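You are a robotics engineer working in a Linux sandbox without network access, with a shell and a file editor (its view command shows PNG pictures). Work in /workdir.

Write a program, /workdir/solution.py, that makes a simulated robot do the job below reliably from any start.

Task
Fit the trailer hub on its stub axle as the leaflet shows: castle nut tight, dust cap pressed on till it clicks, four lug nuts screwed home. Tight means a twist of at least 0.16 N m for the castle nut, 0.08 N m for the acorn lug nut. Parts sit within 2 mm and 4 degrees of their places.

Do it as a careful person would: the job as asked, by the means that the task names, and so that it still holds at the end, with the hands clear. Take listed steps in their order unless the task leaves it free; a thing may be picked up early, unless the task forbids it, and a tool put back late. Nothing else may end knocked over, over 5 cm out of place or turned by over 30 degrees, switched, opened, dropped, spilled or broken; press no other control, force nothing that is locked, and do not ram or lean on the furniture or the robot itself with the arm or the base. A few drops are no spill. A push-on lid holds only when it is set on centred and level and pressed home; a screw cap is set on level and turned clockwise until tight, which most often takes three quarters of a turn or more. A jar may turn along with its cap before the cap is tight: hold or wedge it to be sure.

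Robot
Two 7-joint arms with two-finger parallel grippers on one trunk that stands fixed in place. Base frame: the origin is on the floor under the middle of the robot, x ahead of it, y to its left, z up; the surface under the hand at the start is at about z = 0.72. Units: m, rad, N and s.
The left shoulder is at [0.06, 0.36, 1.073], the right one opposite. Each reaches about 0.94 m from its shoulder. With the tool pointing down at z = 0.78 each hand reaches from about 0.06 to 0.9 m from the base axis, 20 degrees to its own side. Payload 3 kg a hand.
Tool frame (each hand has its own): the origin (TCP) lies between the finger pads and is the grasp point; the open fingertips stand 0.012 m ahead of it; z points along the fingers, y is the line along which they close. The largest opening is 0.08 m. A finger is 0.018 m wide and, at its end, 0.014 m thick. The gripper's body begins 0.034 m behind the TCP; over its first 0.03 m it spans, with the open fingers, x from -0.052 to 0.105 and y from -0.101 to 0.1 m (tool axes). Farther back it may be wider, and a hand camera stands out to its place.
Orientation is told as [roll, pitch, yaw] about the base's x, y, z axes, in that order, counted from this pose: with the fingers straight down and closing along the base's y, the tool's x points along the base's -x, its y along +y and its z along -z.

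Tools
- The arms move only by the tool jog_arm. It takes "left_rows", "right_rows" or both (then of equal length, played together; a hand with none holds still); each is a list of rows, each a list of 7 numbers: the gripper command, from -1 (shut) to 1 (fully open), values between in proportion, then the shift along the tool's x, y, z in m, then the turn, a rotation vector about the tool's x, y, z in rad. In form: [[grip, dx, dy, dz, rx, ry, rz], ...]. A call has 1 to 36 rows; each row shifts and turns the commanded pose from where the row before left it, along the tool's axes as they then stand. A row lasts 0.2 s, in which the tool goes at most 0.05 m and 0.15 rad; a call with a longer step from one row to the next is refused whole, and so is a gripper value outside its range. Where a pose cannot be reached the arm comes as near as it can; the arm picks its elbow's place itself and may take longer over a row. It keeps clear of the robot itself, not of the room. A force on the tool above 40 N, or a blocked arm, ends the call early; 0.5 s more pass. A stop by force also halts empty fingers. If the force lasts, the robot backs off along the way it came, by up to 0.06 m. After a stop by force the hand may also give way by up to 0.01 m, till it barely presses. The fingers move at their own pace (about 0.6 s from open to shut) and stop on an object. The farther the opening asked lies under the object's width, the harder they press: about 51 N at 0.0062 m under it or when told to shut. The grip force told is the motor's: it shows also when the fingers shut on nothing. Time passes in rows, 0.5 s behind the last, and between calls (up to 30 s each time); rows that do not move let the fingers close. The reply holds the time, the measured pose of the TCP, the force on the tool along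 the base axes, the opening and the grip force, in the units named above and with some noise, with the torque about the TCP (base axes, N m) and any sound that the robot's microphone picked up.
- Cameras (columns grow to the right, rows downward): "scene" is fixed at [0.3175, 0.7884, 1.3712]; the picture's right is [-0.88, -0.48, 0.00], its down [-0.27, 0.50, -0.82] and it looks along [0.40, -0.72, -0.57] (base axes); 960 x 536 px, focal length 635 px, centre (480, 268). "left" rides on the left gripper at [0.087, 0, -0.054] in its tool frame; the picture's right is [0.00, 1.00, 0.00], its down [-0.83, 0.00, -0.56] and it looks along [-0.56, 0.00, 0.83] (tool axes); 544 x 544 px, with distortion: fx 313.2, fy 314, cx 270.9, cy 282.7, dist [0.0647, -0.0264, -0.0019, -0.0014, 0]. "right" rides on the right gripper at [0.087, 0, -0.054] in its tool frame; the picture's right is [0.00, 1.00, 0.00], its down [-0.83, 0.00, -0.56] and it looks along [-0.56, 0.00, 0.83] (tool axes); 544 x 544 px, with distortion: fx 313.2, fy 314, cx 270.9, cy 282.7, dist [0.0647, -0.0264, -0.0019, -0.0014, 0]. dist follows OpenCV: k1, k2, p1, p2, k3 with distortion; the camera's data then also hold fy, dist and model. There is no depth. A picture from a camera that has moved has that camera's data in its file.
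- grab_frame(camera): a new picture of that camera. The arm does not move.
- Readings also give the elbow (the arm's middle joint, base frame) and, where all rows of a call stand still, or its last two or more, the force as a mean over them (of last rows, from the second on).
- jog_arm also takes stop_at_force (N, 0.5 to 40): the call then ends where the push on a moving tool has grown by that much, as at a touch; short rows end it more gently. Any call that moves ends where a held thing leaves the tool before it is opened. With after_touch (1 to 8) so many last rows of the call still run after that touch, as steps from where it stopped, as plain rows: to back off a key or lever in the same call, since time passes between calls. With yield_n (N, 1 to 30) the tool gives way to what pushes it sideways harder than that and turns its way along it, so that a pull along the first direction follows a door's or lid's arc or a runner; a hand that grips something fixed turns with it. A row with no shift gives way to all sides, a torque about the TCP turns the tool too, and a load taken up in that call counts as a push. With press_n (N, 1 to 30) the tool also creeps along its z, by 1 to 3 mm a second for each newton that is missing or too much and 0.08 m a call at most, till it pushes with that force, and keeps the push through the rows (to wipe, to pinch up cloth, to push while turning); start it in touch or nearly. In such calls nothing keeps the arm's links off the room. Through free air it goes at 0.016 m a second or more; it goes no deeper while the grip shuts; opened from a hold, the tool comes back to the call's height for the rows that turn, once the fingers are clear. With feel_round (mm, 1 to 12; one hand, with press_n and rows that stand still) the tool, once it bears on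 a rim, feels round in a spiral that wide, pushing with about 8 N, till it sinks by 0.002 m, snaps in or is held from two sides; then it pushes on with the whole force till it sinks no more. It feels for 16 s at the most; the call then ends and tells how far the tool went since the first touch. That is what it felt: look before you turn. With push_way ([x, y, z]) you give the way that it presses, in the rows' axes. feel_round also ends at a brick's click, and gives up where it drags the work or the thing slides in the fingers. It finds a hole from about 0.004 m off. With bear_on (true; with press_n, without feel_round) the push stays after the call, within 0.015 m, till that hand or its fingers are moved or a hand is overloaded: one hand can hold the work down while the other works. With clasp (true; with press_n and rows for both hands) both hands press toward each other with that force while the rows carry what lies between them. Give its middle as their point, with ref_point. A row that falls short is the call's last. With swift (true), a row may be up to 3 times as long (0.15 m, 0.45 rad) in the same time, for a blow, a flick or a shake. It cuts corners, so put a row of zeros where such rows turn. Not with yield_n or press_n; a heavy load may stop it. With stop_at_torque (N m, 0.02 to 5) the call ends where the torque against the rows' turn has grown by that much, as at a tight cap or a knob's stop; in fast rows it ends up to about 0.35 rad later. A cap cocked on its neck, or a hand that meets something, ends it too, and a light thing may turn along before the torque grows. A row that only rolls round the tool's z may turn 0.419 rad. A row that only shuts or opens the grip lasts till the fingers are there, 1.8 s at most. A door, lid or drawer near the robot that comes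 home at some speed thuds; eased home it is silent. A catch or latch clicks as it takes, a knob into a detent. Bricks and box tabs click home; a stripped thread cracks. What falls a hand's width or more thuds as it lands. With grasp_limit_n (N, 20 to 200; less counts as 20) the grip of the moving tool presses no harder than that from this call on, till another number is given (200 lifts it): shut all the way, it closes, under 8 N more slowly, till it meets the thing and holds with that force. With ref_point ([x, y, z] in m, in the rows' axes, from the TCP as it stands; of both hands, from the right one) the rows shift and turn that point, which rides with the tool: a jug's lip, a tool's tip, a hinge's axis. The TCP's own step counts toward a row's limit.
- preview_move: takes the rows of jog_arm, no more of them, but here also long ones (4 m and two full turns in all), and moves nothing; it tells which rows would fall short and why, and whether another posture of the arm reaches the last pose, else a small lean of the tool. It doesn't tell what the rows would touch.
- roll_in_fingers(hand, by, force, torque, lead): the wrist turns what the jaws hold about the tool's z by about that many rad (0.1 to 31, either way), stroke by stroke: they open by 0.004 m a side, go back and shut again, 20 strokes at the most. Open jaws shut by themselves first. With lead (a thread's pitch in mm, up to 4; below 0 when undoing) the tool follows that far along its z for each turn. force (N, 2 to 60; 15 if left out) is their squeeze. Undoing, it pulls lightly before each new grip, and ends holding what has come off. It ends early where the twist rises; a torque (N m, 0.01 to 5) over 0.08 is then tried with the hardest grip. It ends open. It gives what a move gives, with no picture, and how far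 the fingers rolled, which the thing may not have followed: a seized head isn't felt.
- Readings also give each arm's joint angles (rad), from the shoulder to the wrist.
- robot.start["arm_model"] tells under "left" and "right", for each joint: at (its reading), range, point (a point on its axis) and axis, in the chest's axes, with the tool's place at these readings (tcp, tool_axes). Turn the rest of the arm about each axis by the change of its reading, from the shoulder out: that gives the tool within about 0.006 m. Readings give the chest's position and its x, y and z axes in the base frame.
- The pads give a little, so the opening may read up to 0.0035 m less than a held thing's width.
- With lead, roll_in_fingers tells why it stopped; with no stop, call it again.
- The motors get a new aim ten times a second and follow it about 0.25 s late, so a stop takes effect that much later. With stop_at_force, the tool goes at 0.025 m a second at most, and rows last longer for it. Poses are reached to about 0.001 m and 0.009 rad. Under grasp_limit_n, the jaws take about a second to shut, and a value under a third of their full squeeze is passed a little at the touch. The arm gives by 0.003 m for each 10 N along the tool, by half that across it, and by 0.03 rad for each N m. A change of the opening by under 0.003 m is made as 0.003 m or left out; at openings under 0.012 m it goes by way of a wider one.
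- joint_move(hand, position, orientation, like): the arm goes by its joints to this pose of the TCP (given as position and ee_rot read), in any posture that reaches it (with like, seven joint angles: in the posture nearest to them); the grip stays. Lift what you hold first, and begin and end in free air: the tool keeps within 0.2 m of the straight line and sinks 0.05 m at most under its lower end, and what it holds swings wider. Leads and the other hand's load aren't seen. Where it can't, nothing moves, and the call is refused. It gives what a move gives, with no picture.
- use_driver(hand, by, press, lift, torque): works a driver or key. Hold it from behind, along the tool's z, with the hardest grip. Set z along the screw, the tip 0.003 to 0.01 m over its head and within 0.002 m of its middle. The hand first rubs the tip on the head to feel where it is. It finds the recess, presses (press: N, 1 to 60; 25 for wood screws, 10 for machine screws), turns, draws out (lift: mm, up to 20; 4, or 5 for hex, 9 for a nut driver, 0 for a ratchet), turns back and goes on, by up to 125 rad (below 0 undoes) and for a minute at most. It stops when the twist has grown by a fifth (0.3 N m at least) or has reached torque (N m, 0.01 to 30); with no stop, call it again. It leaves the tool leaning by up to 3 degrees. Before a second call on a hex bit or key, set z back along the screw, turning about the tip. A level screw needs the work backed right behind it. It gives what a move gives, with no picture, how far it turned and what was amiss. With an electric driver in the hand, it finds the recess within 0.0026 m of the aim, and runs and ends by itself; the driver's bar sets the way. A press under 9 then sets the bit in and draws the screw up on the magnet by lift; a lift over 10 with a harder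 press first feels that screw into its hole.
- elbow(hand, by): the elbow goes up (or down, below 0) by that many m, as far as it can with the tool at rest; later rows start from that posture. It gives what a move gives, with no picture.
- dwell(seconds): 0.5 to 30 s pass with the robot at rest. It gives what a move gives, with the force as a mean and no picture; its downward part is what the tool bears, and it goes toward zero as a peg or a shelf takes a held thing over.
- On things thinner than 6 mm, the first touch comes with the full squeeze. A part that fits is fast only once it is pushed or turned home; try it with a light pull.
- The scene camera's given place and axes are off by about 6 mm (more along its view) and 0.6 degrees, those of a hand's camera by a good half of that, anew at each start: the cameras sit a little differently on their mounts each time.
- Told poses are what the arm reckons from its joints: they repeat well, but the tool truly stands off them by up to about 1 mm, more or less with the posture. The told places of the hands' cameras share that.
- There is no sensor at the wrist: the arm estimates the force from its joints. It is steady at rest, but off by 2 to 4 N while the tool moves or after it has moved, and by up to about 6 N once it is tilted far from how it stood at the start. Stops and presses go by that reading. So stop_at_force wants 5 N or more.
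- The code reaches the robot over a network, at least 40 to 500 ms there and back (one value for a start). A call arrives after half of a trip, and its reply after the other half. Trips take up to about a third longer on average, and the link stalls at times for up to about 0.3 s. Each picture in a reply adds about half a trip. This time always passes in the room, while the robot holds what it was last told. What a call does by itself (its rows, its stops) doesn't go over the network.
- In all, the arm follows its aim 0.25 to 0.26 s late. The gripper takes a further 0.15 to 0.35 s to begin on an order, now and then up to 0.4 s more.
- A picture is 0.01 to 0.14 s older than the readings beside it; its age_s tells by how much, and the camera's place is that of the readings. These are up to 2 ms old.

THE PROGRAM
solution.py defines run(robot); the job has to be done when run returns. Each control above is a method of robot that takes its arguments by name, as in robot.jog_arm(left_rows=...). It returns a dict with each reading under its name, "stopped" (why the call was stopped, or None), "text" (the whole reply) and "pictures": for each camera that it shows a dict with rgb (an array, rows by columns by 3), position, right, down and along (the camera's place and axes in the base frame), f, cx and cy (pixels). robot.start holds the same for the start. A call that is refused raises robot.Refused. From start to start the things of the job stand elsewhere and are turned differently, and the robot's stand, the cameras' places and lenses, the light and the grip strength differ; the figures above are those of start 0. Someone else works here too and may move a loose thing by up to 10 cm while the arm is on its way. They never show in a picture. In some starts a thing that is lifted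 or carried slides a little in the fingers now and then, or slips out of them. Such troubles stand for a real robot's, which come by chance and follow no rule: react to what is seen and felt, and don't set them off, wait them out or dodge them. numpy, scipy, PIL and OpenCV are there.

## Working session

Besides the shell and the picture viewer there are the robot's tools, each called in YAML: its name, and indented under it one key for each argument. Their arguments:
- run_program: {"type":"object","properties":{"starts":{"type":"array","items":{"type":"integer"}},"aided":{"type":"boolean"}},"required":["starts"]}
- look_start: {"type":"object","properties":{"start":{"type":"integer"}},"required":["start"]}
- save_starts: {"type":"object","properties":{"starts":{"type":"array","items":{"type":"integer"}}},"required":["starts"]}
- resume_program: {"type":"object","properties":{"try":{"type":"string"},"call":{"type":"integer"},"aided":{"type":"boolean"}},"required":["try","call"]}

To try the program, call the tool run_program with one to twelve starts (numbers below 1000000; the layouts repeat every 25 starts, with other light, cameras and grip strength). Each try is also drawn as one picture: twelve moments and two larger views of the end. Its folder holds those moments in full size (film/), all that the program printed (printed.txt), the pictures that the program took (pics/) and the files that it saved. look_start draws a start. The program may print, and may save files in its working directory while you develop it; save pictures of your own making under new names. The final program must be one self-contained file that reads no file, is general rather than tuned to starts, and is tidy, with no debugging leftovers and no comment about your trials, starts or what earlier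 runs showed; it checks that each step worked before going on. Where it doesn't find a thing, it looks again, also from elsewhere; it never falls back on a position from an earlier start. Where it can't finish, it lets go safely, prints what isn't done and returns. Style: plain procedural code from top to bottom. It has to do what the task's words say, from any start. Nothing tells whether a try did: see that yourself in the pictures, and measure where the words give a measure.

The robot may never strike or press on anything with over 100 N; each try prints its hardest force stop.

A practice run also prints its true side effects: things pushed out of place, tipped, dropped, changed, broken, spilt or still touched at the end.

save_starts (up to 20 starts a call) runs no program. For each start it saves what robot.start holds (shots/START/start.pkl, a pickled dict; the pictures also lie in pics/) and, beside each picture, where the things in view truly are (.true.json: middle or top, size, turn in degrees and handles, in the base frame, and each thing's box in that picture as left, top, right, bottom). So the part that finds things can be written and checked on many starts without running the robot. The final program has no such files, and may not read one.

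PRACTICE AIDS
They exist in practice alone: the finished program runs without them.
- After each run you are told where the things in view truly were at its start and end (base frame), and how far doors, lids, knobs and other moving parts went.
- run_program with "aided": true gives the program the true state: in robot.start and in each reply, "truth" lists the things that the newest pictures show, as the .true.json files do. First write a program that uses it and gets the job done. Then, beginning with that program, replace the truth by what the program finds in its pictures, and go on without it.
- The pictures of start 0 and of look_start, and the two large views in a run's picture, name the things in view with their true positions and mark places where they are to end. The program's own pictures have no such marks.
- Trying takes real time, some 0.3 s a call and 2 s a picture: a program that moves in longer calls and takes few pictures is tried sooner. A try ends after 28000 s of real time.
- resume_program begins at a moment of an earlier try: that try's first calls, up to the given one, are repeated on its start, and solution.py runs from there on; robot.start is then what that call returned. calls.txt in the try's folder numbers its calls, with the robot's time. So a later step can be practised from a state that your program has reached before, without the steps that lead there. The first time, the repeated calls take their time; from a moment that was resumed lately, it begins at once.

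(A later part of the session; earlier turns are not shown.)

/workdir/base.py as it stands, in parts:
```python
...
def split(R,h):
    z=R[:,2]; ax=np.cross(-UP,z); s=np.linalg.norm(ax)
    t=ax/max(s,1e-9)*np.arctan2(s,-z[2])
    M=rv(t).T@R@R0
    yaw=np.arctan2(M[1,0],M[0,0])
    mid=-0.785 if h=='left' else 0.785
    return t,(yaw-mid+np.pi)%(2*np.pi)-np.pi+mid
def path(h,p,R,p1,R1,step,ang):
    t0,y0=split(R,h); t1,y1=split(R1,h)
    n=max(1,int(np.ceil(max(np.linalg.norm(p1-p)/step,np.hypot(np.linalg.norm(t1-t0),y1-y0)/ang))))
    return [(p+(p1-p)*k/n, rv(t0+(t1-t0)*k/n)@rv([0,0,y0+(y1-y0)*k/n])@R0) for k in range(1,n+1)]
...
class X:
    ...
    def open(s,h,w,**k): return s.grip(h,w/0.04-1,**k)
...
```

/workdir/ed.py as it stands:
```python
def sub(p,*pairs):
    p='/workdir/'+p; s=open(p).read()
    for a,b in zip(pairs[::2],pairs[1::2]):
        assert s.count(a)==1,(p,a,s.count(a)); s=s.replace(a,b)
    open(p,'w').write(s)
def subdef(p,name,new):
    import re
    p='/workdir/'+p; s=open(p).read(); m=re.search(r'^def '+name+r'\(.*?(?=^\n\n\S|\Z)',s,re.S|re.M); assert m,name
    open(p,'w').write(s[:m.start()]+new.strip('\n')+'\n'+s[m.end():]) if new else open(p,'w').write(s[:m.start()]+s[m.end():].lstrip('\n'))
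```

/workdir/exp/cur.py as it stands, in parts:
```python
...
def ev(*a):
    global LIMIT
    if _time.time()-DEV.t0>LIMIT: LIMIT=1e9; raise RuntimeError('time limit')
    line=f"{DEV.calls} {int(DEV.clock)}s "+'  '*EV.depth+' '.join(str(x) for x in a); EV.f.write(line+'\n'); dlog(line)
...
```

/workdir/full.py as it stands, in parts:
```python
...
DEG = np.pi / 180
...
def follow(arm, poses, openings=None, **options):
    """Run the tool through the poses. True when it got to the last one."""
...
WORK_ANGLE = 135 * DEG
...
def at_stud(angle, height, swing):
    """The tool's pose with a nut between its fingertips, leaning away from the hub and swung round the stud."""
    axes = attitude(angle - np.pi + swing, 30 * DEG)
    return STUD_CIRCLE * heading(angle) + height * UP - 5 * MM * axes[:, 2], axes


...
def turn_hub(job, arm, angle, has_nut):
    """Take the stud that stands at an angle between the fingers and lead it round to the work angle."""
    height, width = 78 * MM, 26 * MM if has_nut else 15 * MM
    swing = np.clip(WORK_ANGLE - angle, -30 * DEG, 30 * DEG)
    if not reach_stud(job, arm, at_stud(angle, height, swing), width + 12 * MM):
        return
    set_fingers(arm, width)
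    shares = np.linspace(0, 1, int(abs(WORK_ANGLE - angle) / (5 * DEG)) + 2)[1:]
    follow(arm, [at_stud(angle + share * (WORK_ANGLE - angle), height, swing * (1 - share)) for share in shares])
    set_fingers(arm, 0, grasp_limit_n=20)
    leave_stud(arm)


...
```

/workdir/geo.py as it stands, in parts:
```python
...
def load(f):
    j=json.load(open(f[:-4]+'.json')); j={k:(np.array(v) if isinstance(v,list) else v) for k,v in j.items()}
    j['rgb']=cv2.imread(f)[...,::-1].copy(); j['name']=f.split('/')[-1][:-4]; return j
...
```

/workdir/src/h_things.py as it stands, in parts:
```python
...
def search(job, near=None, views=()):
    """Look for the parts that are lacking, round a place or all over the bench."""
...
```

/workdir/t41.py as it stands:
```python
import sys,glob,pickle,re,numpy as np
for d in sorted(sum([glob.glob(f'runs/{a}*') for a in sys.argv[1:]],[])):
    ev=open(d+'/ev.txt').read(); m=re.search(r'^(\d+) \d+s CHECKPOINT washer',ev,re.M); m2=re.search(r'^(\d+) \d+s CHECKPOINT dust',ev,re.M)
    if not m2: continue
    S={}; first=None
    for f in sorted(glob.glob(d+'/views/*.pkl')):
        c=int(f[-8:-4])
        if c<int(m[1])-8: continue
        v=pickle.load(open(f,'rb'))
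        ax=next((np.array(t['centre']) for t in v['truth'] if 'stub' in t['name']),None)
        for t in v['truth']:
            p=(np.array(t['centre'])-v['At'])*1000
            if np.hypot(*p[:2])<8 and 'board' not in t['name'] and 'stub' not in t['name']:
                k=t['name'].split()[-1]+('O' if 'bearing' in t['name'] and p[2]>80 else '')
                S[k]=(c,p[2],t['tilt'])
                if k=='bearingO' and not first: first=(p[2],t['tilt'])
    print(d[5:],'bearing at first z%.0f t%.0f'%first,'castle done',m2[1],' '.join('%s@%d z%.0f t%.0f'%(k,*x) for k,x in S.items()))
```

run_program:
  starts: [201,207,221,223,202,205,226,227]
  aided: true

```text
start 201: the program ran to its end; ended at 2295 s after 1183 calls; force stops 0; side effects: none; picture: runs/045_start201/film.png
truly, at the start (base frame, m): grease seal middle [0.66, 0.185, 0.743], turned -90.0 degrees; taper bearing middle [0.66, 0.265, 0.747], turned -90.0 degrees; taper bearing middle [0.66, -0.145, 0.747], turned -90.0 degrees; alloy trailer hub middle [0.855, 0.219, 0.77], turned 17.0 degrees; spindle washer middle [0.66, -0.225, 0.741], turned -90.0 degrees; castle nut middle [0.578, -0.349, 0.734], turned -49.0 degrees; dust cap middle [0.785, -0.283, 0.75], turned -105.0 degrees; acorn lug nut middle [0.56, 0.017, 0.73], turned -164.0 degrees; acorn lug nut middle [0.609, -0.21, 0.742], turned -30.0 degrees; acorn lug nut middle [0.592, -0.121, 0.742], turned 0.0 degrees; acorn lug nut middle [0.898, -0.229, 0.742], turned 91.0 degrees; stub axle middle [0.765, 0.02, 0.795], turned -90.0 degrees; trailer hub board middle [0.755, 0.02, 0.734], turned -90.0 degrees
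truly, at the end (base frame, m): alloy trailer hub middle [0.765, 0.018, 0.801], turned 89.0 degrees; dust cap middle [0.765, 0.018, 0.85], turned 120.0 degrees; acorn lug nut middle [0.8, -0.018, 0.81], turned -16.0 degrees; acorn lug nut middle [0.802, 0.053, 0.81], turned -46.0 degrees; acorn lug nut middle [0.729, -0.017, 0.81], turned 117.0 degrees; acorn lug nut middle [0.73, 0.055, 0.81], turned 43.0 degrees
seal 254 ok; inner 299 ok; hub 345 ok; outer 389 ok; washer 484 ok; castle 744 ok; dust 851 ok; The hub is fitted.
calls 1183 clock 2294.7 real 4358

start 207: the program ran to its end; ended at 2627 s after 1141 calls; force stops 0; side effects: none; picture: runs/045_start207/film.png
truly, at the start (base frame, m): grease seal middle [0.66, 0.285, 0.743], turned -90.0 degrees; taper bearing middle [0.66, 0.365, 0.747], turned -90.0 degrees; taper bearing middle [0.66, -0.045, 0.747], turned -90.0 degrees; alloy trailer hub middle [0.832, 0.388, 0.77], turned 69.0 degrees; spindle washer middle [0.66, -0.125, 0.741], turned -90.0 degrees; castle nut middle [0.787, -0.262, 0.727], turned -111.0 degrees; dust cap middle [0.671, -0.208, 0.75], turned -87.0 degrees; acorn lug nut middle [0.827, -0.197, 0.742], turned -110.0 degrees; acorn lug nut middle [0.599, -0.119, 0.742], turned 90.0 degrees; acorn lug nut middle [0.72, 0.236, 0.742], turned -50.0 degrees; acorn lug nut middle [0.715, 0.005, 0.742], turned -27.0 degrees; stub axle middle [0.765, 0.12, 0.795], turned -90.0 degrees; trailer hub board middle [0.755, 0.12, 0.734], turned -90.0 degrees
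truly, at the end (base frame, m): alloy trailer hub middle [0.765, 0.118, 0.801], turned 178.0 degrees; dust cap middle [0.765, 0.118, 0.85], turned 104.0 degrees; acorn lug nut middle [0.8, 0.081, 0.81], turned -147.0 degrees; acorn lug nut middle [0.728, 0.083, 0.81], turned 133.0 degrees; acorn lug nut middle [0.73, 0.155, 0.81], turned 42.0 degrees; acorn lug nut middle [0.802, 0.153, 0.81], turned -49.0 degrees
seal 246 ok; inner 300 ok; hub 359 ok; outer 415 ok; washer 473 ok; castle 692 ok; dust 815 ok; The hub is fitted.
calls 1141 clock 2627.2 real 4852

start 221: the program ran to its end; ended at 2256 s after 1027 calls; force stops 0; side effects: none; picture: runs/045_start221/film.png
truly, at the start (base frame, m): grease seal middle [0.66, 0.285, 0.743], turned -90.0 degrees; taper bearing middle [0.66, 0.365, 0.747], turned -90.0 degrees; taper bearing middle [0.66, -0.045, 0.747], turned -90.0 degrees; alloy trailer hub middle [0.764, 0.364, 0.77], turned -90.0 degrees; spindle washer middle [0.66, -0.125, 0.741], turned -90.0 degrees; castle nut middle [0.677, -0.263, 0.727], turned 79.0 degrees; dust cap middle [0.75, -0.216, 0.75], turned -24.0 degrees; acorn lug nut middle [0.893, 0.209, 0.742], turned 157.0 degrees; acorn lug nut middle [0.596, -0.259, 0.734], turned -157.0 degrees; acorn lug nut middle [0.609, 0.059, 0.742], turned -59.0 degrees; acorn lug nut middle [0.823, -0.218, 0.742], turned -60.0 degrees; stub axle middle [0.765, 0.12, 0.795], turned -90.0 degrees; trailer hub board middle [0.755, 0.12, 0.734], turned -90.0 degrees
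truly, at the end (base frame, m): alloy trailer hub middle [0.764, 0.118, 0.801], turned 89.0 degrees; dust cap middle [0.764, 0.118, 0.85], turned 79.0 degrees; acorn lug nut middle [0.728, 0.083, 0.81], turned 134.0 degrees; acorn lug nut middle [0.729, 0.155, 0.81], turned 46.0 degrees; acorn lug nut middle [0.799, 0.082, 0.81], turned -138.0 degrees; acorn lug nut middle [0.801, 0.153, 0.81], turned -47.0 degrees
seal 286 ok; inner 339 ok; hub 397 ok; outer 452 ok; washer 509 ok; castle 775 ok; dust 944 ok; The hub is fitted.
calls 1027 clock 2255.9 real 4349

start 223: the program ran to its end; ended at 1972 s after 1052 calls; force stops 0; side effects: none; picture: runs/045_start223/film.png
truly, at the start (base frame, m): grease seal middle [0.66, 0.335, 0.743], turned -90.0 degrees; taper bearing middle [0.66, 0.415, 0.747], turned -90.0 degrees; taper bearing middle [0.66, 0.005, 0.747], turned -90.0 degrees; alloy trailer hub middle [0.817, 0.45, 0.77], turned -41.0 degrees; spindle washer middle [0.66, -0.075, 0.741], turned -90.0 degrees; castle nut middle [0.775, -0.071, 0.739], turned 11.0 degrees; dust cap middle [0.581, -0.187, 0.745], turned -175.0 degrees; acorn lug nut middle [0.57, -0.088, 0.731], turned 5.0 degrees; acorn lug nut middle [0.603, 0.039, 0.742], turned 179.0 degrees; acorn lug nut middle [0.867, -0.068, 0.742], turned 114.0 degrees; acorn lug nut middle [0.569, -0.034, 0.731], turned 82.0 degrees; stub axle middle [0.765, 0.17, 0.795], turned -90.0 degrees; trailer hub board middle [0.755, 0.17, 0.734], turned -90.0 degrees
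truly, at the end (base frame, m): alloy trailer hub middle [0.764, 0.168, 0.801], turned 89.0 degrees; dust cap middle [0.764, 0.168, 0.85], turned 56.0 degrees; acorn lug nut middle [0.8, 0.203, 0.81], turned -44.0 degrees; acorn lug nut middle [0.727, 0.132, 0.81], turned 119.0 degrees; acorn lug nut middle [0.728, 0.204, 0.81], turned 28.0 degrees; acorn lug nut middle [0.799, 0.132, 0.81], turned -157.0 degrees
seal 264 ok; inner 304 ok; hub 348 ok; outer 391 ok; washer 435 ok; castle 663 ok; dust 717 ok; The hub is fitted.
calls 1052 clock 1971.7 real 4172

start 202: the program ran to its end; ended at 1680 s after 880 calls; force stops 0; side effects: none; picture: runs/045_start202/film.png
truly, at the start (base frame, m): grease seal middle [0.66, 0.235, 0.743], turned -90.0 degrees; taper bearing middle [0.66, 0.315, 0.747], turned -90.0 degrees; taper bearing middle [0.66, -0.095, 0.747], turned -90.0 degrees; alloy trailer hub middle [0.853, 0.265, 0.77], turned -12.0 degrees; spindle washer middle [0.66, -0.175, 0.741], turned -90.0 degrees; castle nut middle [0.579, -0.071, 0.737], turned -167.0 degrees; dust cap middle [0.738, -0.241, 0.75], turned 178.0 degrees; acorn lug nut middle [0.574, 0.174, 0.733], turned -130.0 degrees; acorn lug nut middle [0.655, 0.106, 0.742], turned -85.0 degrees; acorn lug nut middle [0.615, -0.229, 0.742], turned -71.0 degrees; acorn lug nut middle [0.758, -0.31, 0.731], turned -116.0 degrees
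truly, at the end (base frame, m): alloy trailer hub middle [0.764, 0.068, 0.801], turned 89.0 degrees; dust cap middle [0.764, 0.068, 0.85], turned 13.0 degrees; acorn lug nut middle [0.729, 0.105, 0.81], turned -32.0 degrees; acorn lug nut middle [0.728, 0.033, 0.81], turned 137.0 degrees; acorn lug nut middle [0.8, 0.032, 0.81], turned -153.0 degrees; acorn lug nut middle [0.8, 0.104, 0.81], turned -41.0 degrees
seal 188 ok; inner 229 ok; hub 274 ok; outer 316 ok; washer 360 ok; castle 502 ok; dust 595 ok; The hub is fitted.
calls 880 clock 1679.7 real 3729

start 205: the program ran to its end; ended at 2203 s after 1000 calls; force stops 0; side effects: none; picture: runs/045_start205/film.png
truly, at the start (base frame, m): grease seal middle [0.66, 0.335, 0.743], turned -90.0 degrees; taper bearing middle [0.66, 0.415, 0.747], turned -90.0 degrees; taper bearing middle [0.66, 0.005, 0.747], turned -90.0 degrees; alloy trailer hub middle [0.787, 0.359, 0.77], turned -48.0 degrees; spindle washer middle [0.66, -0.075, 0.741], turned -90.0 degrees; castle nut middle [0.895, -0.093, 0.739], turned 89.0 degrees; dust cap middle [0.601, 0.107, 0.75], turned 30.0 degrees; acorn lug nut middle [0.715, -0.116, 0.742], turned 1.0 degrees; acorn lug nut middle [0.685, -0.171, 0.742], turned 146.0 degrees; acorn lug nut middle [0.87, 0.014, 0.742], turned -131.0 degrees; acorn lug nut middle [0.604, -0.12, 0.742], turned -161.0 degrees; stub axle middle [0.765, 0.17, 0.795], turned -90.0 degrees
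truly, at the end (base frame, m): alloy trailer hub middle [0.765, 0.168, 0.801], turned 88.0 degrees; dust cap middle [0.765, 0.168, 0.85], turned 178.0 degrees; acorn lug nut middle [0.73, 0.206, 0.81], turned 43.0 degrees; acorn lug nut middle [0.799, 0.131, 0.81], turned -137.0 degrees; acorn lug nut middle [0.728, 0.134, 0.81], turned 133.0 degrees; acorn lug nut middle [0.802, 0.203, 0.81], turned -47.0 degrees
seal 365 ok; inner 415 ok; hub 468 ok; outer 523 ok; washer 574 ok; castle 766 ok; dust 830 ok; The hub is fitted.
calls 1000 clock 2202.9 real 4236

start 226: the program ran to its end; ended at 1871 s after 998 calls; force stops 0; side effects: none; picture: runs/045_start226/film.png
truly, at the start (base frame, m): grease seal middle [0.66, 0.185, 0.743], turned -90.0 degrees; taper bearing middle [0.66, 0.265, 0.747], turned -90.0 degrees; taper bearing middle [0.66, -0.145, 0.747], turned -90.0 degrees; alloy trailer hub middle [0.855, 0.219, 0.77], turned 17.0 degrees; spindle washer middle [0.66, -0.225, 0.741], turned -90.0 degrees; castle nut middle [0.578, -0.348, 0.734], turned -49.0 degrees; dust cap middle [0.785, -0.283, 0.75], turned -105.0 degrees; acorn lug nut middle [0.56, 0.018, 0.73], turned -164.0 degrees; acorn lug nut middle [0.609, -0.21, 0.742], turned -30.0 degrees; acorn lug nut middle [0.592, -0.121, 0.742], turned 0.0 degrees; acorn lug nut middle [0.898, -0.229, 0.742], turned 91.0 degrees; stub axle middle [0.765, 0.02, 0.795], turned -90.0 degrees; trailer hub board middle [0.755, 0.02, 0.734], turned -90.0 degrees
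truly, at the end (base frame, m): alloy trailer hub middle [0.763, 0.019, 0.801], turned 89.0 degrees; dust cap middle [0.763, 0.019, 0.85], turned 92.0 degrees; acorn lug nut middle [0.799, -0.017, 0.81], turned -18.0 degrees; acorn lug nut middle [0.8, 0.054, 0.81], turned -48.0 degrees; acorn lug nut middle [0.727, -0.016, 0.81], turned 133.0 degrees; acorn lug nut middle [0.728, 0.056, 0.81], turned 45.0 degrees
seal 190 ok; inner 231 ok; hub 272 ok; outer 310 ok; washer 400 ok; castle 576 ok; dust 670 ok; The hub is fitted.
calls 998 clock 1871.4 real 3945

start 227: the program ran to its end; ended at 1852 s after 989 calls; force stops 1, the hardest at 40 N; side effects: none; picture: runs/045_start227/film.png
truly, at the start (base frame, m): grease seal middle [0.66, 0.235, 0.743], turned -90.0 degrees; taper bearing middle [0.66, 0.315, 0.747], turned -90.0 degrees; taper bearing middle [0.66, -0.095, 0.747], turned -90.0 degrees; alloy trailer hub middle [0.853, 0.265, 0.77], turned -12.0 degrees; spindle washer middle [0.66, -0.175, 0.741], turned -90.0 degrees; castle nut middle [0.579, -0.071, 0.737], turned -167.0 degrees; dust cap middle [0.738, -0.241, 0.75], turned 178.0 degrees; acorn lug nut middle [0.574, 0.174, 0.733], turned -130.0 degrees; acorn lug nut middle [0.655, 0.106, 0.742], turned -85.0 degrees; acorn lug nut middle [0.615, -0.229, 0.742], turned -71.0 degrees; acorn lug nut middle [0.758, -0.31, 0.731], turned -116.0 degrees; stub axle middle [0.765, 0.07, 0.795], turned -90.0 degrees; trailer hub board middle [0.755, 0.07, 0.734], turned -90.0 degrees
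truly, at the end (base frame, m): alloy trailer hub middle [0.764, 0.068, 0.801], turned 88.0 degrees; dust cap middle [0.764, 0.068, 0.85], turned 119.0 degrees; acorn lug nut middle [0.729, 0.105, 0.81], turned -18.0 degrees; acorn lug nut middle [0.727, 0.034, 0.81], turned 133.0 degrees; acorn lug nut middle [0.799, 0.031, 0.81], turned -154.0 degrees; acorn lug nut middle [0.801, 0.103, 0.81], turned -48.0 degrees
seal 191 ok; inner 232 ok; hub 277 ok; outer 340 ok; washer 400 ok; castle 545 ok; dust 713 ok; The hub is fitted.
calls 989 clock 1851.8 real 3936
```

```bash
cd /workdir; python near.py 045; python t41.py 045; grep -h "above\|blocked" runs/045_start227/ev.txt | cut -c1-220
```

```text
045_start201 136:is_seated✗seal 136:centre_seal sd sd sd sd sd sd sd | turn_hub 9 screw 4
045_start202 sd sd sd | turn_hub 4 screw 4
045_start205 sd sd sd sd sd | turn_hub 4 screw 4
045_start207 sd sd sd sd sd sd | turn_hub 5 screw 4
045_start221 sd sd 323:LEFT[L castle] 323:bring_over✗ 323:put_on_axle✗[L castle] 325:near 417:gone[R dust] 417:near sd 446:LEFT[R dust] 447:set_down✗[R dust] 449:near sd sd 899:LEFT[L lug] 899:bring_over✗ 899:set_nut_on_stud✗[L lug] 901:near | turn_hub 4 screw 4
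045_start223 136:is_seated✗seal 136:centre_seal 165:is_seated✗seal 165:centre_seal sd 354:gone[L castle] 354:near sd sd sd sd | turn_hub 4 screw 4
045_start226 sd sd sd sd sd sd sd | turn_hub 3 screw 4
045_start227 235:is_seated✗outer 235:push_down 375:gone[R dust] 375:near sd 424:LEFT[L dust] 425:pick_up✗[L dust] 427:near sd sd | turn_hub 4 screw 4
045_start201 bearing at first z103 t179 castle done 460 seal@1181 z33 t0 bearing@1181 z44 t0 bearingO@1181 z103 t180 hub@1181 z69 t0 washer@1181 z111 t0 nut@1181 z121 t0 cap@1181 z118 t0
045_start202 bearing at first z103 t180 castle done 330 seal@878 z33 t0 bearing@878 z44 t0 bearingO@878 z103 t180 hub@878 z69 t0 washer@878 z111 t0 nut@878 z121 t0 cap@878 z118 t0
045_start205 bearing at first z103 t180 castle done 401 seal@998 z33 t0 bearing@998 z44 t0 bearingO@998 z103 t180 hub@998 z69 t0 washer@998 z111 t0 nut@560 z121 t0 cap@998 z118 t0
045_start207 bearing at first z103 t180 castle done 354 seal@1139 z33 t0 bearing@1139 z44 t0 bearingO@1139 z103 t180 hub@1139 z69 t0 washer@1139 z111 t0 nut@1139 z121 t0 cap@1139 z118 t0
045_start221 bearing at first z103 t179 castle done 406 seal@1025 z33 t0 bearing@1025 z44 t0 bearingO@1025 z103 t180 hub@1025 z69 t0 washer@1025 z111 t0 nut@1025 z121 t0 cap@1025 z118 t0
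045_start223 bearing at first z103 t178 castle done 441 seal@1050 z33 t0 bearing@1050 z44 t0 bearingO@1050 z103 t180 hub@1050 z69 t0 washer@1050 z111 t0 nut@1050 z121 t0 cap@1050 z118 t0
045_start226 bearing at first z103 t178 castle done 378 seal@996 z33 t0 bearing@996 z44 t0 bearingO@996 z103 t180 hub@996 z69 t0 washer@996 z111 t0 nut@420 z121 t0 cap@996 z118 t0
045_start227 bearing at first z103 t180 castle done 364 seal@987 z33 t0 bearing@987 z44 t0 bearingO@987 z103 t180 hub@987 z69 t0 washer@987 z111 t0 nut@987 z121 t0 cap@987 z118 t0
```

View /workdir/runs/045_start227/film.png

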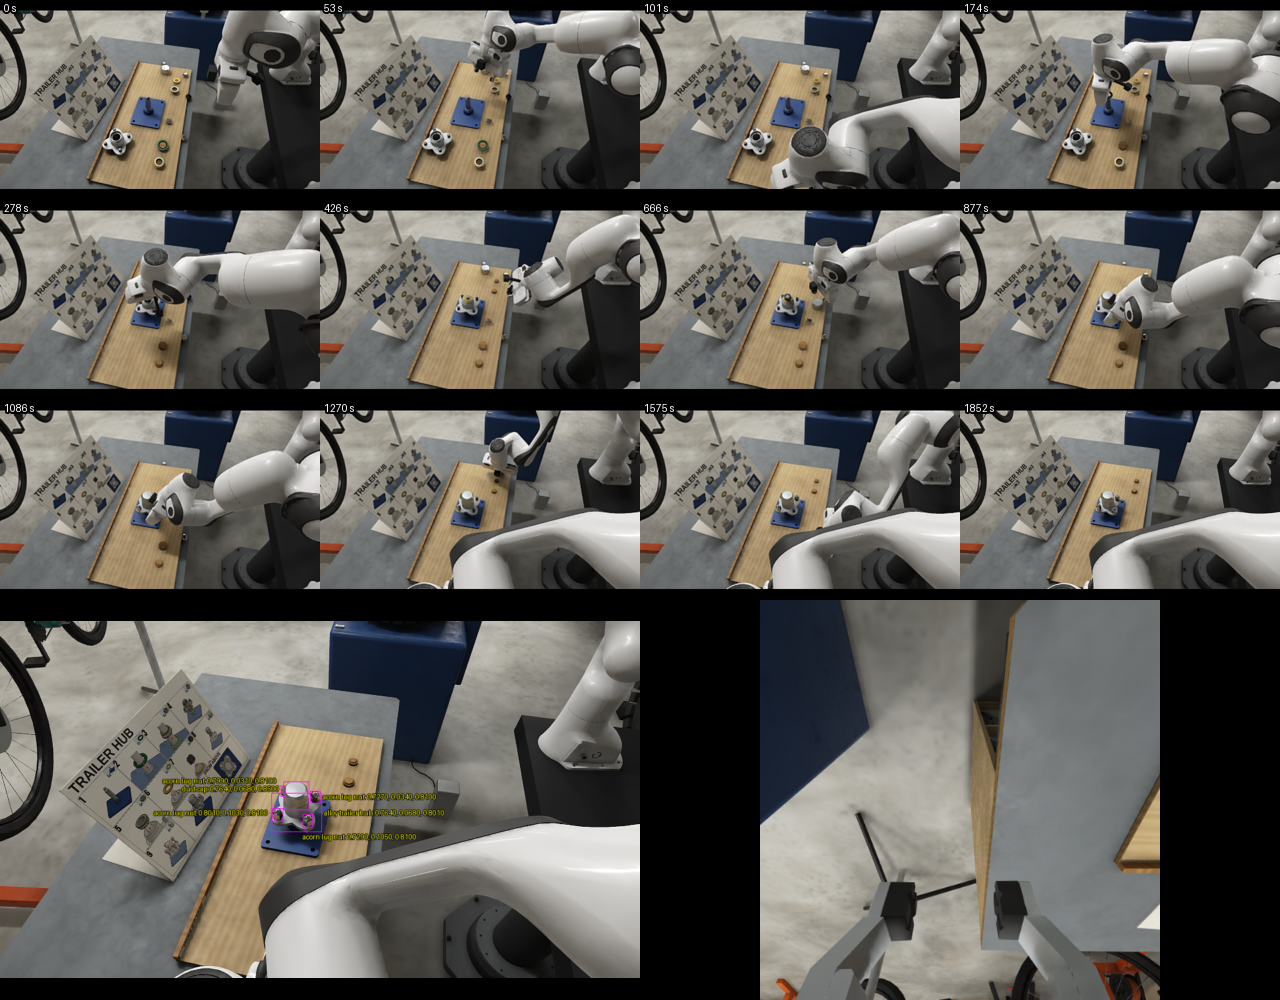

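```bash
cd /workdir && grep -n " stop " runs/045_start227/ev.txt | grep -v "torque" | cut -c1-230 | tail -40; echo; grep "turn_hub\|look_at_stud" runs/045_start201/ev.txt | cut -c1-150
```

```text
29:108 167s         stop l (-106.1,164.2,19.5) goal (-105.7,165.2,21.0) F [ 0.  -0.3  1. ] w41.2 stopped in row 7 (left hand): the force on the tool passed i 
65:155 225s       stop l (-0.7,-0.1,100.6) goal (-0.4,-0.0,93.7) F [-0.2  2.3 -0.1] w42.9 stopped in row 2 (left hand): the force on the tool changed  
149:269 372s       stop l (-0.1,-0.3,133.6) goal (-0.0,0.0,126.7) F [ 1.1 -1.5  1.8] w35.7 stopped in row 5 (left hand): the force on the tool changed  
150:275 378s       stop l (1.4,-0.1,134.1) goal (1.1,0.0,126.7) F [1.3 0.3 0.3] w35.7 stopped in row 5 (left hand): the force on the tool changed  
151:281 384s       stop l (0.3,0.9,133.1) goal (0.5,1.0,126.7) F [ 0.4 -0.4  1.4] w35.7 stopped in row 4 (left hand): the force on the tool changed  
177:320 439s       stop l (-2.4,-4.1,133.5) goal (-2.3,-4.0,131.7) F [0.9 1.  0.1] w29.5 stopped in row 5 (left hand): the force on the tool changed  
221:424 630s         stop l (-135.3,-69.3,62.5) goal (-135.2,-69.9,62.5) F [ 0.  -1.  -0.5] w45.6 stopped in row 5 (left hand): the held thing left the tool;  
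250:470 706s       stop l (1.5,-0.4,148.4) goal (0.0,0.0,132.7) F [2.3 0.3 4.5] w0.0 stopped in row 13 (left hand): the force on the tool changed ['heard: snap']
275:511 761s     stop l (-38.3,40.5,86.2) goal (-38.7,40.3,81.3) F [-0.2 -1.8  3.1] w23.6 stopped in row 1 (left hand): the force on the tool changed  
317:627 1022s     stop l (-40.0,38.7,86.3) goal (-40.1,38.9,81.5) F [-0.8 -2.9  3.9] w23.6 stopped in row 1 (left hand): the force on the tool changed  
367:758 1318s     stop l (-40.5,39.3,84.9) goal (-40.4,39.2,80.9) F [ 0.6 -2.1  3.7] w23.6 stopped in row 1 (left hand): the force on the tool changed  
373:764 1323s   stop l (-57.6,87.3,202.1) goal (-84.4,520.6,248.0) F [-0.8 -1.3  4.1] w80.0  
374:765 1324s   stop l (-59.2,87.7,213.8) goal (-57.6,87.3,300.0) F [ 0.1 -0.8  2.3] w80.0  
405:870 1585s       stop r (-154.9,110.8,23.5) goal (-155.2,110.9,20.4) F [-1.6  1.3  1.2] w27.0 stopped in row 10 (right hand): the force on the tool change 
423:900 1631s     stop l (-39.9,39.2,85.9) goal (-40.5,39.2,82.0) F [ 0.4 -3.1  3. ] w23.6 stopped in row 1 (left hand): the force on the tool changed  

531 862s < look_at_stud  = [2.4106 None] 
587 945s < look_at_stud  = [2.4298 0.0851] 
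641 1127s < look_at_stud  = [2.2997 0.0767] 
641 1127s > turn_hub  L 3.8705 False
649 1146s < turn_hub  = None 
658 1157s < look_at_stud  = [2.3552 None] 
718 1262s < look_at_stud  = [2.3581 0.0844] 
791 1478s < look_at_stud  = [2.1696 0.0769] 
791 1478s > turn_hub  L 3.7404 False
799 1497s < turn_hub  = None 
808 1508s < look_at_stud  = [2.3539 None] 
868 1607s < look_at_stud  = [2.3559 0.0845] 
933 1800s < look_at_stud  = [2.1791 0.0768] 
933 1800s > turn_hub  L 3.7499 False
941 1819s < turn_hub  = None 
950 1830s < look_at_stud  = [2.3543 None] 
1010 1934s < look_at_stud  = [2.3607 0.0844] 
1079 2136s < look_at_stud  = [2.1793 0.0773] 
1079 2136s > turn_hub  L 2.1793 True
1087 2150s < turn_hub  = None 
1096 2161s < look_at_stud  = [2.3038 0.0769] 
1096 2161s > turn_hub  L 2.3038 True
1104 2175s < turn_hub  = None 
1113 2186s < look_at_stud  = [2.3133 0.0762] 
1113 2186s > turn_hub  L 2.3133 True
1121 2201s < turn_hub  = None 
1130 2212s < look_at_stud  = [2.3093 0.0762] 
1130 2212s > turn_hub  L 2.3093 True
1138 2226s < turn_hub  = None 
1147 2237s < look_at_stud  = [2.3032 0.0767] 
1147 2237s > turn_hub  L 2.3032 True
1155 2251s < turn_hub  = None 
1164 2262s < look_at_stud  = [2.3136 0.0761] 
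1164 2262s > turn_hub  L 2.3136 True
1172 2276s < turn_hub  = None 
1181 2287s < look_at_stud  = [2.3271 0.0769] 
```

```bash
cd /workdir && awk '$1>=1079' runs/045_start201/ev.txt | cut -c1-200 | grep -v "> turn_hub\|< turn_hub\|reach_stud" | head -30; sed -n '/^108 /p' runs/045_start227/calls.txt | cut -c1-300
```

```text
1079 2136s   upright capped hub fit[(0.1,-0.4,70.0) tilt1 dir-24 sh0.27 sc907] yaw80 3 views  TRUE -
1079 2136s   upright lug nut fit[(-30.1,40.3,77.3) tilt2 dir-64 sh0.32 sc280] yaw37 3 views  TRUE d(0.1,-1.3,0.7) y36 t0
1079 2136s < look_at_stud  = [2.1793 0.0773] 
1096 2161s   upright capped hub fit[(-0.3,-0.2,69.4) tilt1 dir57 sh0.34 sc1224] yaw87 3 views  TRUE -
1096 2161s   upright lug nut fit[(-34.6,37.4,76.9) tilt3 dir73 sh0.31 sc283] yaw43 3 views  TRUE d(0.6,-1.4,1.1) y42 t0
1096 2161s < look_at_stud  = [2.3038 0.0769] 
1113 2186s   upright capped hub fit[(-0.4,-0.6,68.4) tilt0 dir-41 sh0.26 sc821] yaw88 3 views  TRUE -
1113 2186s   upright lug nut fit[(-35.0,36.7,76.2) tilt1 dir105 sh0.31 sc271] yaw43 3 views  TRUE d(1.0,-1.7,1.8) y42 t0
1113 2186s < look_at_stud  = [2.3133 0.0762] 
1130 2212s   upright capped hub fit[(-0.1,-0.4,68.1) tilt0 dir-76 sh0.28 sc934] yaw-3 3 views  TRUE -
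1130 2212s   upright lug nut fit[(-34.6,37.0,76.2) tilt1 dir155 sh0.31 sc268] yaw44 3 views  TRUE d(0.6,-1.0,1.8) y42 t0
1130 2212s < look_at_stud  = [2.3093 0.0762] 
1147 2237s   upright capped hub fit[(0.0,-0.4,69.6) tilt0 dir49 sh0.31 sc1097] yaw-3 3 views  TRUE -
1147 2237s   upright lug nut fit[(-34.4,37.2,76.7) tilt2 dir60 sh0.32 sc282] yaw41 3 views  TRUE d(0.4,-1.2,1.3) y42 t0
1147 2237s < look_at_stud  = [2.3032 0.0767] 
1164 2262s   upright capped hub fit[(-0.0,-0.2,69.5) tilt0 dir1 sh0.30 sc1039] yaw88 3 views  TRUE -
1164 2262s   upright lug nut fit[(-34.7,36.9,76.1) tilt1 dir104 sh0.31 sc277] yaw42 3 views  TRUE d(0.7,-1.9,1.9) y42 t0
1164 2262s < look_at_stud  = [2.3136 0.0761] 
1181 2287s   upright capped hub fit[(0.0,-0.5,69.6) tilt1 dir49 sh0.31 sc1095] yaw-2 3 views  TRUE -
1181 2287s   upright lug nut fit[(-34.9,36.7,76.9) tilt1 dir48 sh0.33 sc298] yaw42 3 views  TRUE d(-0.1,-1.7,1.1) y43 t0
1181 2287s < look_at_stud  = [2.3271 0.0769] 
108 167.4 s jog_arm
```

```bash
cd /workdir && python - <<'E'
import glob,re,numpy as np
for f in sorted(glob.glob('runs/04[35]*/ev.txt')+glob.glob('runs/03[06]*/ev.txt')):
    L=[l for l in open(f) if 'look_at_stud' in l or '> turn_hub' in l]
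    out=[]
    for a,b in zip(L,L[1:]):
        if 'turn_hub' in a and 'look_at_stud' in b:
            p=a.split(); 
            try: out.append('%s%.0f>%.1f'%('N' if p[-1]=='True' else 's',np.degrees(float(p[-2]))-135,np.degrees(float(b.split('[')[1].split()[0]))-135))
            except Exception as e: out.append('?')
    print(f.split('/')[1],' '.join(out))
E
```

```text
030_start150 
030_start151 
030_start153 
030_start154 
030_start157 
030_start159 
030_start160 
030_start161 
036_start162 
036_start164 
036_start165 
036_start166 
036_start167 
036_start168 
036_start169 
036_start170 
043_start176 
043_start178 s79>0.7 s81>-0.4 s81>0.7 N-10>-1.7
043_start182 
043_start184 s78>0.6 s82>0.5 s81>0.3 N-5>-1.7
043_start186 s81>1.7 s82>0.8 s81>1.1 N-8>-0.6
043_start190 s86>0.9 s84>1.1 s81>1.2 N-8>-0.6
043_start192 s83>0.0 s80>0.2 s80>0.6 N-10>-2.6 N-3>-2.0
043_start194 s80>0.4 s80>0.8 s84>1.0 N-7>-1.3
045_start201 s87>-0.1 s79>-0.1 s80>-0.1 N-10>-3.0 N-3>-2.5 N-2>-2.7 N-3>-3.0 N-3>-2.4 N-2>-1.7
045_start202 s86>0.6 s84>0.7 s86>1.0 N-7>-0.5
045_start205 s81>0.5 s80>0.1 s82>0.2 N-12>-1.6
045_start207 s80>0.5 s81>0.6 s84>1.0 N-7>-2.0 N-2>-1.7
045_start221 s79>1.1 s85>1.0 s83>1.3 N-8>-0.8
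045_start223 s86>2.0 s87>1.2 s84>1.3 N-5>-0.6
045_start226 s80>1.0 s83>2.2 s82>1.5
045_start227 s86>0.9 s82>1.0 s81>0.9 N-6>-1.9
```

```bash
cd /workdir && cat t41.py; python - <<'E'
import pickle,glob
f=sorted(glob.glob('runs/045_start201/views/*.pkl'))[-1]
import sys; sys.path.insert(0,'.')
d=pickle.load(open(f,'rb')); 
for t in d['truth']: print(t)
E
```

```text
import sys,glob,pickle,re,numpy as np
for d in sorted(sum([glob.glob(f'runs/{a}*') for a in sys.argv[1:]],[])):
    ev=open(d+'/ev.txt').read(); m=re.search(r'^(\d+) \d+s CHECKPOINT washer',ev,re.M); m2=re.search(r'^(\d+) \d+s CHECKPOINT dust',ev,re.M)
    if not m2: continue
    S={}; first=None
    for f in sorted(glob.glob(d+'/views/*.pkl')):
        c=int(f[-8:-4])
        if c<int(m[1])-8: continue
        v=pickle.load(open(f,'rb'))
        ax=next((np.array(t['centre']) for t in v['truth'] if 'stub' in t['name']),None)
        for t in v['truth']:
            p=(np.array(t['centre'])-v['At'])*1000
            if np.hypot(*p[:2])<8 and 'board' not in t['name'] and 'stub' not in t['name']:
                k=t['name'].split()[-1]+('O' if 'bearing' in t['name'] and p[2]>80 else '')
                S[k]=(c,p[2],t['tilt'])
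                if k=='bearingO' and not first: first=(p[2],t['tilt'])
    print(d[5:],'bearing at first z%.0f t%.0f'%first,'castle done',m2[1],' '.join('%s@%d z%.0f t%.0f'%(k,*x) for k,x in S.items()))
{'name': 'grease seal', 'centre': [0.766, 0.019, 0.765], 'size': [0.05, 0.05, 0.006], 'yaw': -2.0, 'tilt': 0, 'foot_top_z': [0.762, 0.768]}
{'name': 'taper bearing', 'centre': [0.765, 0.019, 0.776], 'size': [0.045, 0.045, 0.014], 'yaw': 28.0, 'tilt': 0, 'foot_top_z': [0.769, 0.783]}
{'name': 'taper bearing', 'centre': [0.766, 0.019, 0.835], 'size': [0.045, 0.045, 0.014], 'yaw': 89.0, 'tilt': 180, 'foot_top_z': [0.828, 0.842]}
{'name': 'alloy trailer hub', 'centre': [0.765, 0.018, 0.801], 'size': [0.101, 0.101, 0.076], 'yaw': 89.0, 'tilt': 0, 'foot_top_z': [0.763, 0.839]}
{'name': 'spindle washer', 'centre': [0.766, 0.019, 0.843], 'size': [0.038, 0.036, 0.003], 'yaw': 120.0, 'tilt': 0, 'foot_top_z': [0.842, 0.845]}
{'name': 'castle nut', 'centre': [0.766, 0.019, 0.853], 'size': [0.035, 0.03, 0.015], 'yaw': 120.0, 'tilt': 0, 'foot_top_z': [0.846, 0.861]}
{'name': 'dust cap', 'centre': [0.765, 0.018, 0.85], 'size': [0.058, 0.058, 0.035], 'yaw': 120.0, 'tilt': 0, 'foot_top_z': [0.832, 0.867]}
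{'name': 'acorn lug nut', 'centre': [0.8, -0.018, 0.81], 'size': [0.024, 0.021, 0.028], 'yaw': -16.0, 'tilt': 0, 'foot_top_z': [0.796, 0.824]}
{'name': 'acorn lug nut', 'centre': [0.802, 0.053, 0.81], 'size': [0.024, 0.021, 0.028], 'yaw': -46.0, 'tilt': 0, 'foot_top_z': [0.796, 0.824]}
{'name': 'acorn lug nut', 'centre': [0.729, -0.017, 0.81], 'size': [0.024, 0.021, 0.028], 'yaw': 117.0, 'tilt': 0, 'foot_top_z': [0.796, 0.824]}
{'name': 'acorn lug nut', 'centre': [0.73, 0.055, 0.81], 'size': [0.024, 0.021, 0.028], 'yaw': 43.0, 'tilt': 0, 'foot_top_z': [0.796, 0.824]}
{'name': 'stub axle', 'centre': [0.766, 0.019, 0.795], 'size': [0.17, 0.14, 0.126], 'yaw': -90.0, 'tilt': 0, 'foot_top_z': [0.732, 0.858]}
{'name': 'trailer hub board', 'centre': [0.755, 0.02, 0.734], 'size': [0.73, 0.34, 0.028], 'yaw': -90.0, 'tilt': 0, 'foot_top_z': [0.72, 0.748]}
{'name': 'trailer hub leaflet', 'centre': [1.054, -0.075, 0.853], 'size': [0.42, 0.193, 0.265], 'yaw': -86.0, 'tilt': 0, 'foot_top_z': [0.72, 0.985]}
```

```bash
cd /workdir && cat > t43.py <<'E'
import sys,glob,pickle,re,numpy as np
w=lambda a:(a+180)%360-180
for d in sorted(sum([glob.glob(f'runs/{a}*') for a in sys.argv[1:]],[])):
    ev=open(d+'/ev.txt').read(); m2=re.search(r'^(\d+) \d+s CHECKPOINT dust',ev,re.M)
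    if not m2: continue
    done=[int(x) for x in re.findall(r'^(\d+) \d+s +< screw_home += True',ev,re.M)]
    castle=[]; lugs={}
    for f in sorted(glob.glob(d+'/views/*.pkl')):
        c=int(f[-8:-4])
        if c<int(m2[1])-12: continue
        v=pickle.load(open(f,'rb'))
        hub=next((t for t in v['truth'] if 'alloy' in t['name']),None)
        for t in v['truth']:
            p=(np.array(t['centre'])-v['At'])*1000
            if 'castle' in t['name'] and np.hypot(*p[:2])<8: castle.append(t['yaw'])
            if 'lug' in t['name'] and hub and 40<np.hypot(*p[:2])<60 and 76<p[2]<78.6:
                q=np.array(t['centre'])-hub['centre']
                k=int(round(w(np.degrees(np.arctan2(q[1],q[0]))-hub['yaw']-45)/90))%4
                lugs.setdefault(k,[]).append(w(t['yaw']-hub['yaw']))
    print(d[5:],'castle',sorted(set(castle)),'lugs',[ '%d>%d(%d..%d)'%(x[0],x[-1],min(x),max(x)) for x in lugs.values()])
E
python t43.py 045 043
```

```text
043_start178 castle [0.0] lugs ['46>46(46..46)', '135>135(135..135)', '-137>-137(-137..-137)', '-44>-44(-44..-44)']
043_start184 castle [120.0] lugs ['-134>-134(-134..-134)', '-46>-46(-46..-45)', '45>44(44..45)', '134>133(133..134)']
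043_start186 castle [-60.0] lugs ['134>135(134..135)', '-142>-141(-142..-141)', '-45>-45(-46..-45)', '-16>-15(-16..-15)']
043_start190 castle [120.0] lugs ['45>45(45..45)', '134>134(134..134)', '-135>-136(-136..-135)', '-46>-46(-46..-46)']
043_start192 castle [-60.0] lugs ['-58>-58(-59..-58)', '44>45(44..45)', '135>135(135..136)', '-135>-135(-135..-135)']
043_start194 castle [180.0] lugs ['46>46(46..46)', '134>134(134..134)', '-136>-136(-136..-135)', '-64>-64(-64..-64)']
045_start201 castle [120.0] lugs ['28>28(28..29)', '-105>-105(-105..-104)', '-135>-135(-135..-135)', '-46>-46(-46..-45)']
045_start202 castle [60.0] lugs ['47>48(47..48)', '118>118(117..118)', '-130>-130(-130..-130)', '-121>-121(-121..-121)']
045_start205 castle [180.0] lugs ['45>45(44..45)', '135>135(135..136)', '-135>-135(-135..-134)', '-46>-45(-46..-45)']
045_start207 castle [60.0] lugs ['-45>-45(-45..-44)', '36>35(35..36)', '132>133(132..133)', '-136>-136(-136..-136)']
045_start221 castle [180.0] lugs ['45>45(45..46)', '133>133(133..133)', '-136>-136(-137..-136)', '-43>-43(-43..-43)']
045_start223 castle [-180.0] lugs ['30>30(29..30)', '114>114(114..115)', '-133>-133(-134..-133)', '-61>-61(-61..-61)']
045_start226 castle [119.0] lugs ['45>44(44..45)', '-107>-107(-107..-107)', '-136>-137(-137..-136)', '-44>-44(-44..-44)']
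045_start227 castle [59.0] lugs ['45>45(45..45)', '118>118(117..118)', '-136>-136(-136..-135)', '-105>-106(-106..-105)']
```

```bash
cd /workdir && cp -r src src_bak_045 && python - <<'E'
from ed import *
sub('src/k_lugs.py','''    shares = np.linspace(0, 1, int(abs(WORK_ANGLE - angle) / (5 * DEG)) + 2)[1:]
    follow(arm, [at_stud(angle + share * (WORK_ANGLE - angle), height, swing * (1 - share)) for share in shares])
''','''    # A nut has more play between the fingers, so it is led a little beyond.
    sweep = WORK_ANGLE - angle + has_nut * np.clip(WORK_ANGLE - angle, -1.5 * DEG, 1.5 * DEG)
    shares = np.linspace(0, 1, int(abs(sweep) / (5 * DEG)) + 2)[1:]
    follow(arm, [at_stud(angle + share * sweep, height, swing * (1 - share)) for share in shares])
''')
E
cat src/*.py > full.py; cp full.py solution.py; python -m pyflakes solution.py 2>&1 | head; python -m pycodestyle --max-line-length=120 solution.py 2>&1 | head; awk 'length>120' solution.py; grep -n "print(\|open(\|pickle\|truth" solution.py | head; python - <<'E'
import ast,re
src=open('/workdir/solution.py').read(); t=ast.parse(src)
names=[n.name for n in t.body if isinstance(n,ast.FunctionDef)]+[x.id for n in t.body if isinstance(n,ast.Assign) for tg in n.targets for x in ast.walk(tg) if isinstance(x,ast.Name)]
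print('unused:',[n for n in names if len(re.findall(r'\b'+n+r'\b',src))<2])
E
```

```text
python3.13: No module named pyflakes
python3.13: No module named pycodestyle
1817:        print("A move was refused:", refusal)
1821:    print("The hub is fitted." if done else "Not done: " + (", ".join(job.todo) or "turning the hub to its angle"))
unused: []
```

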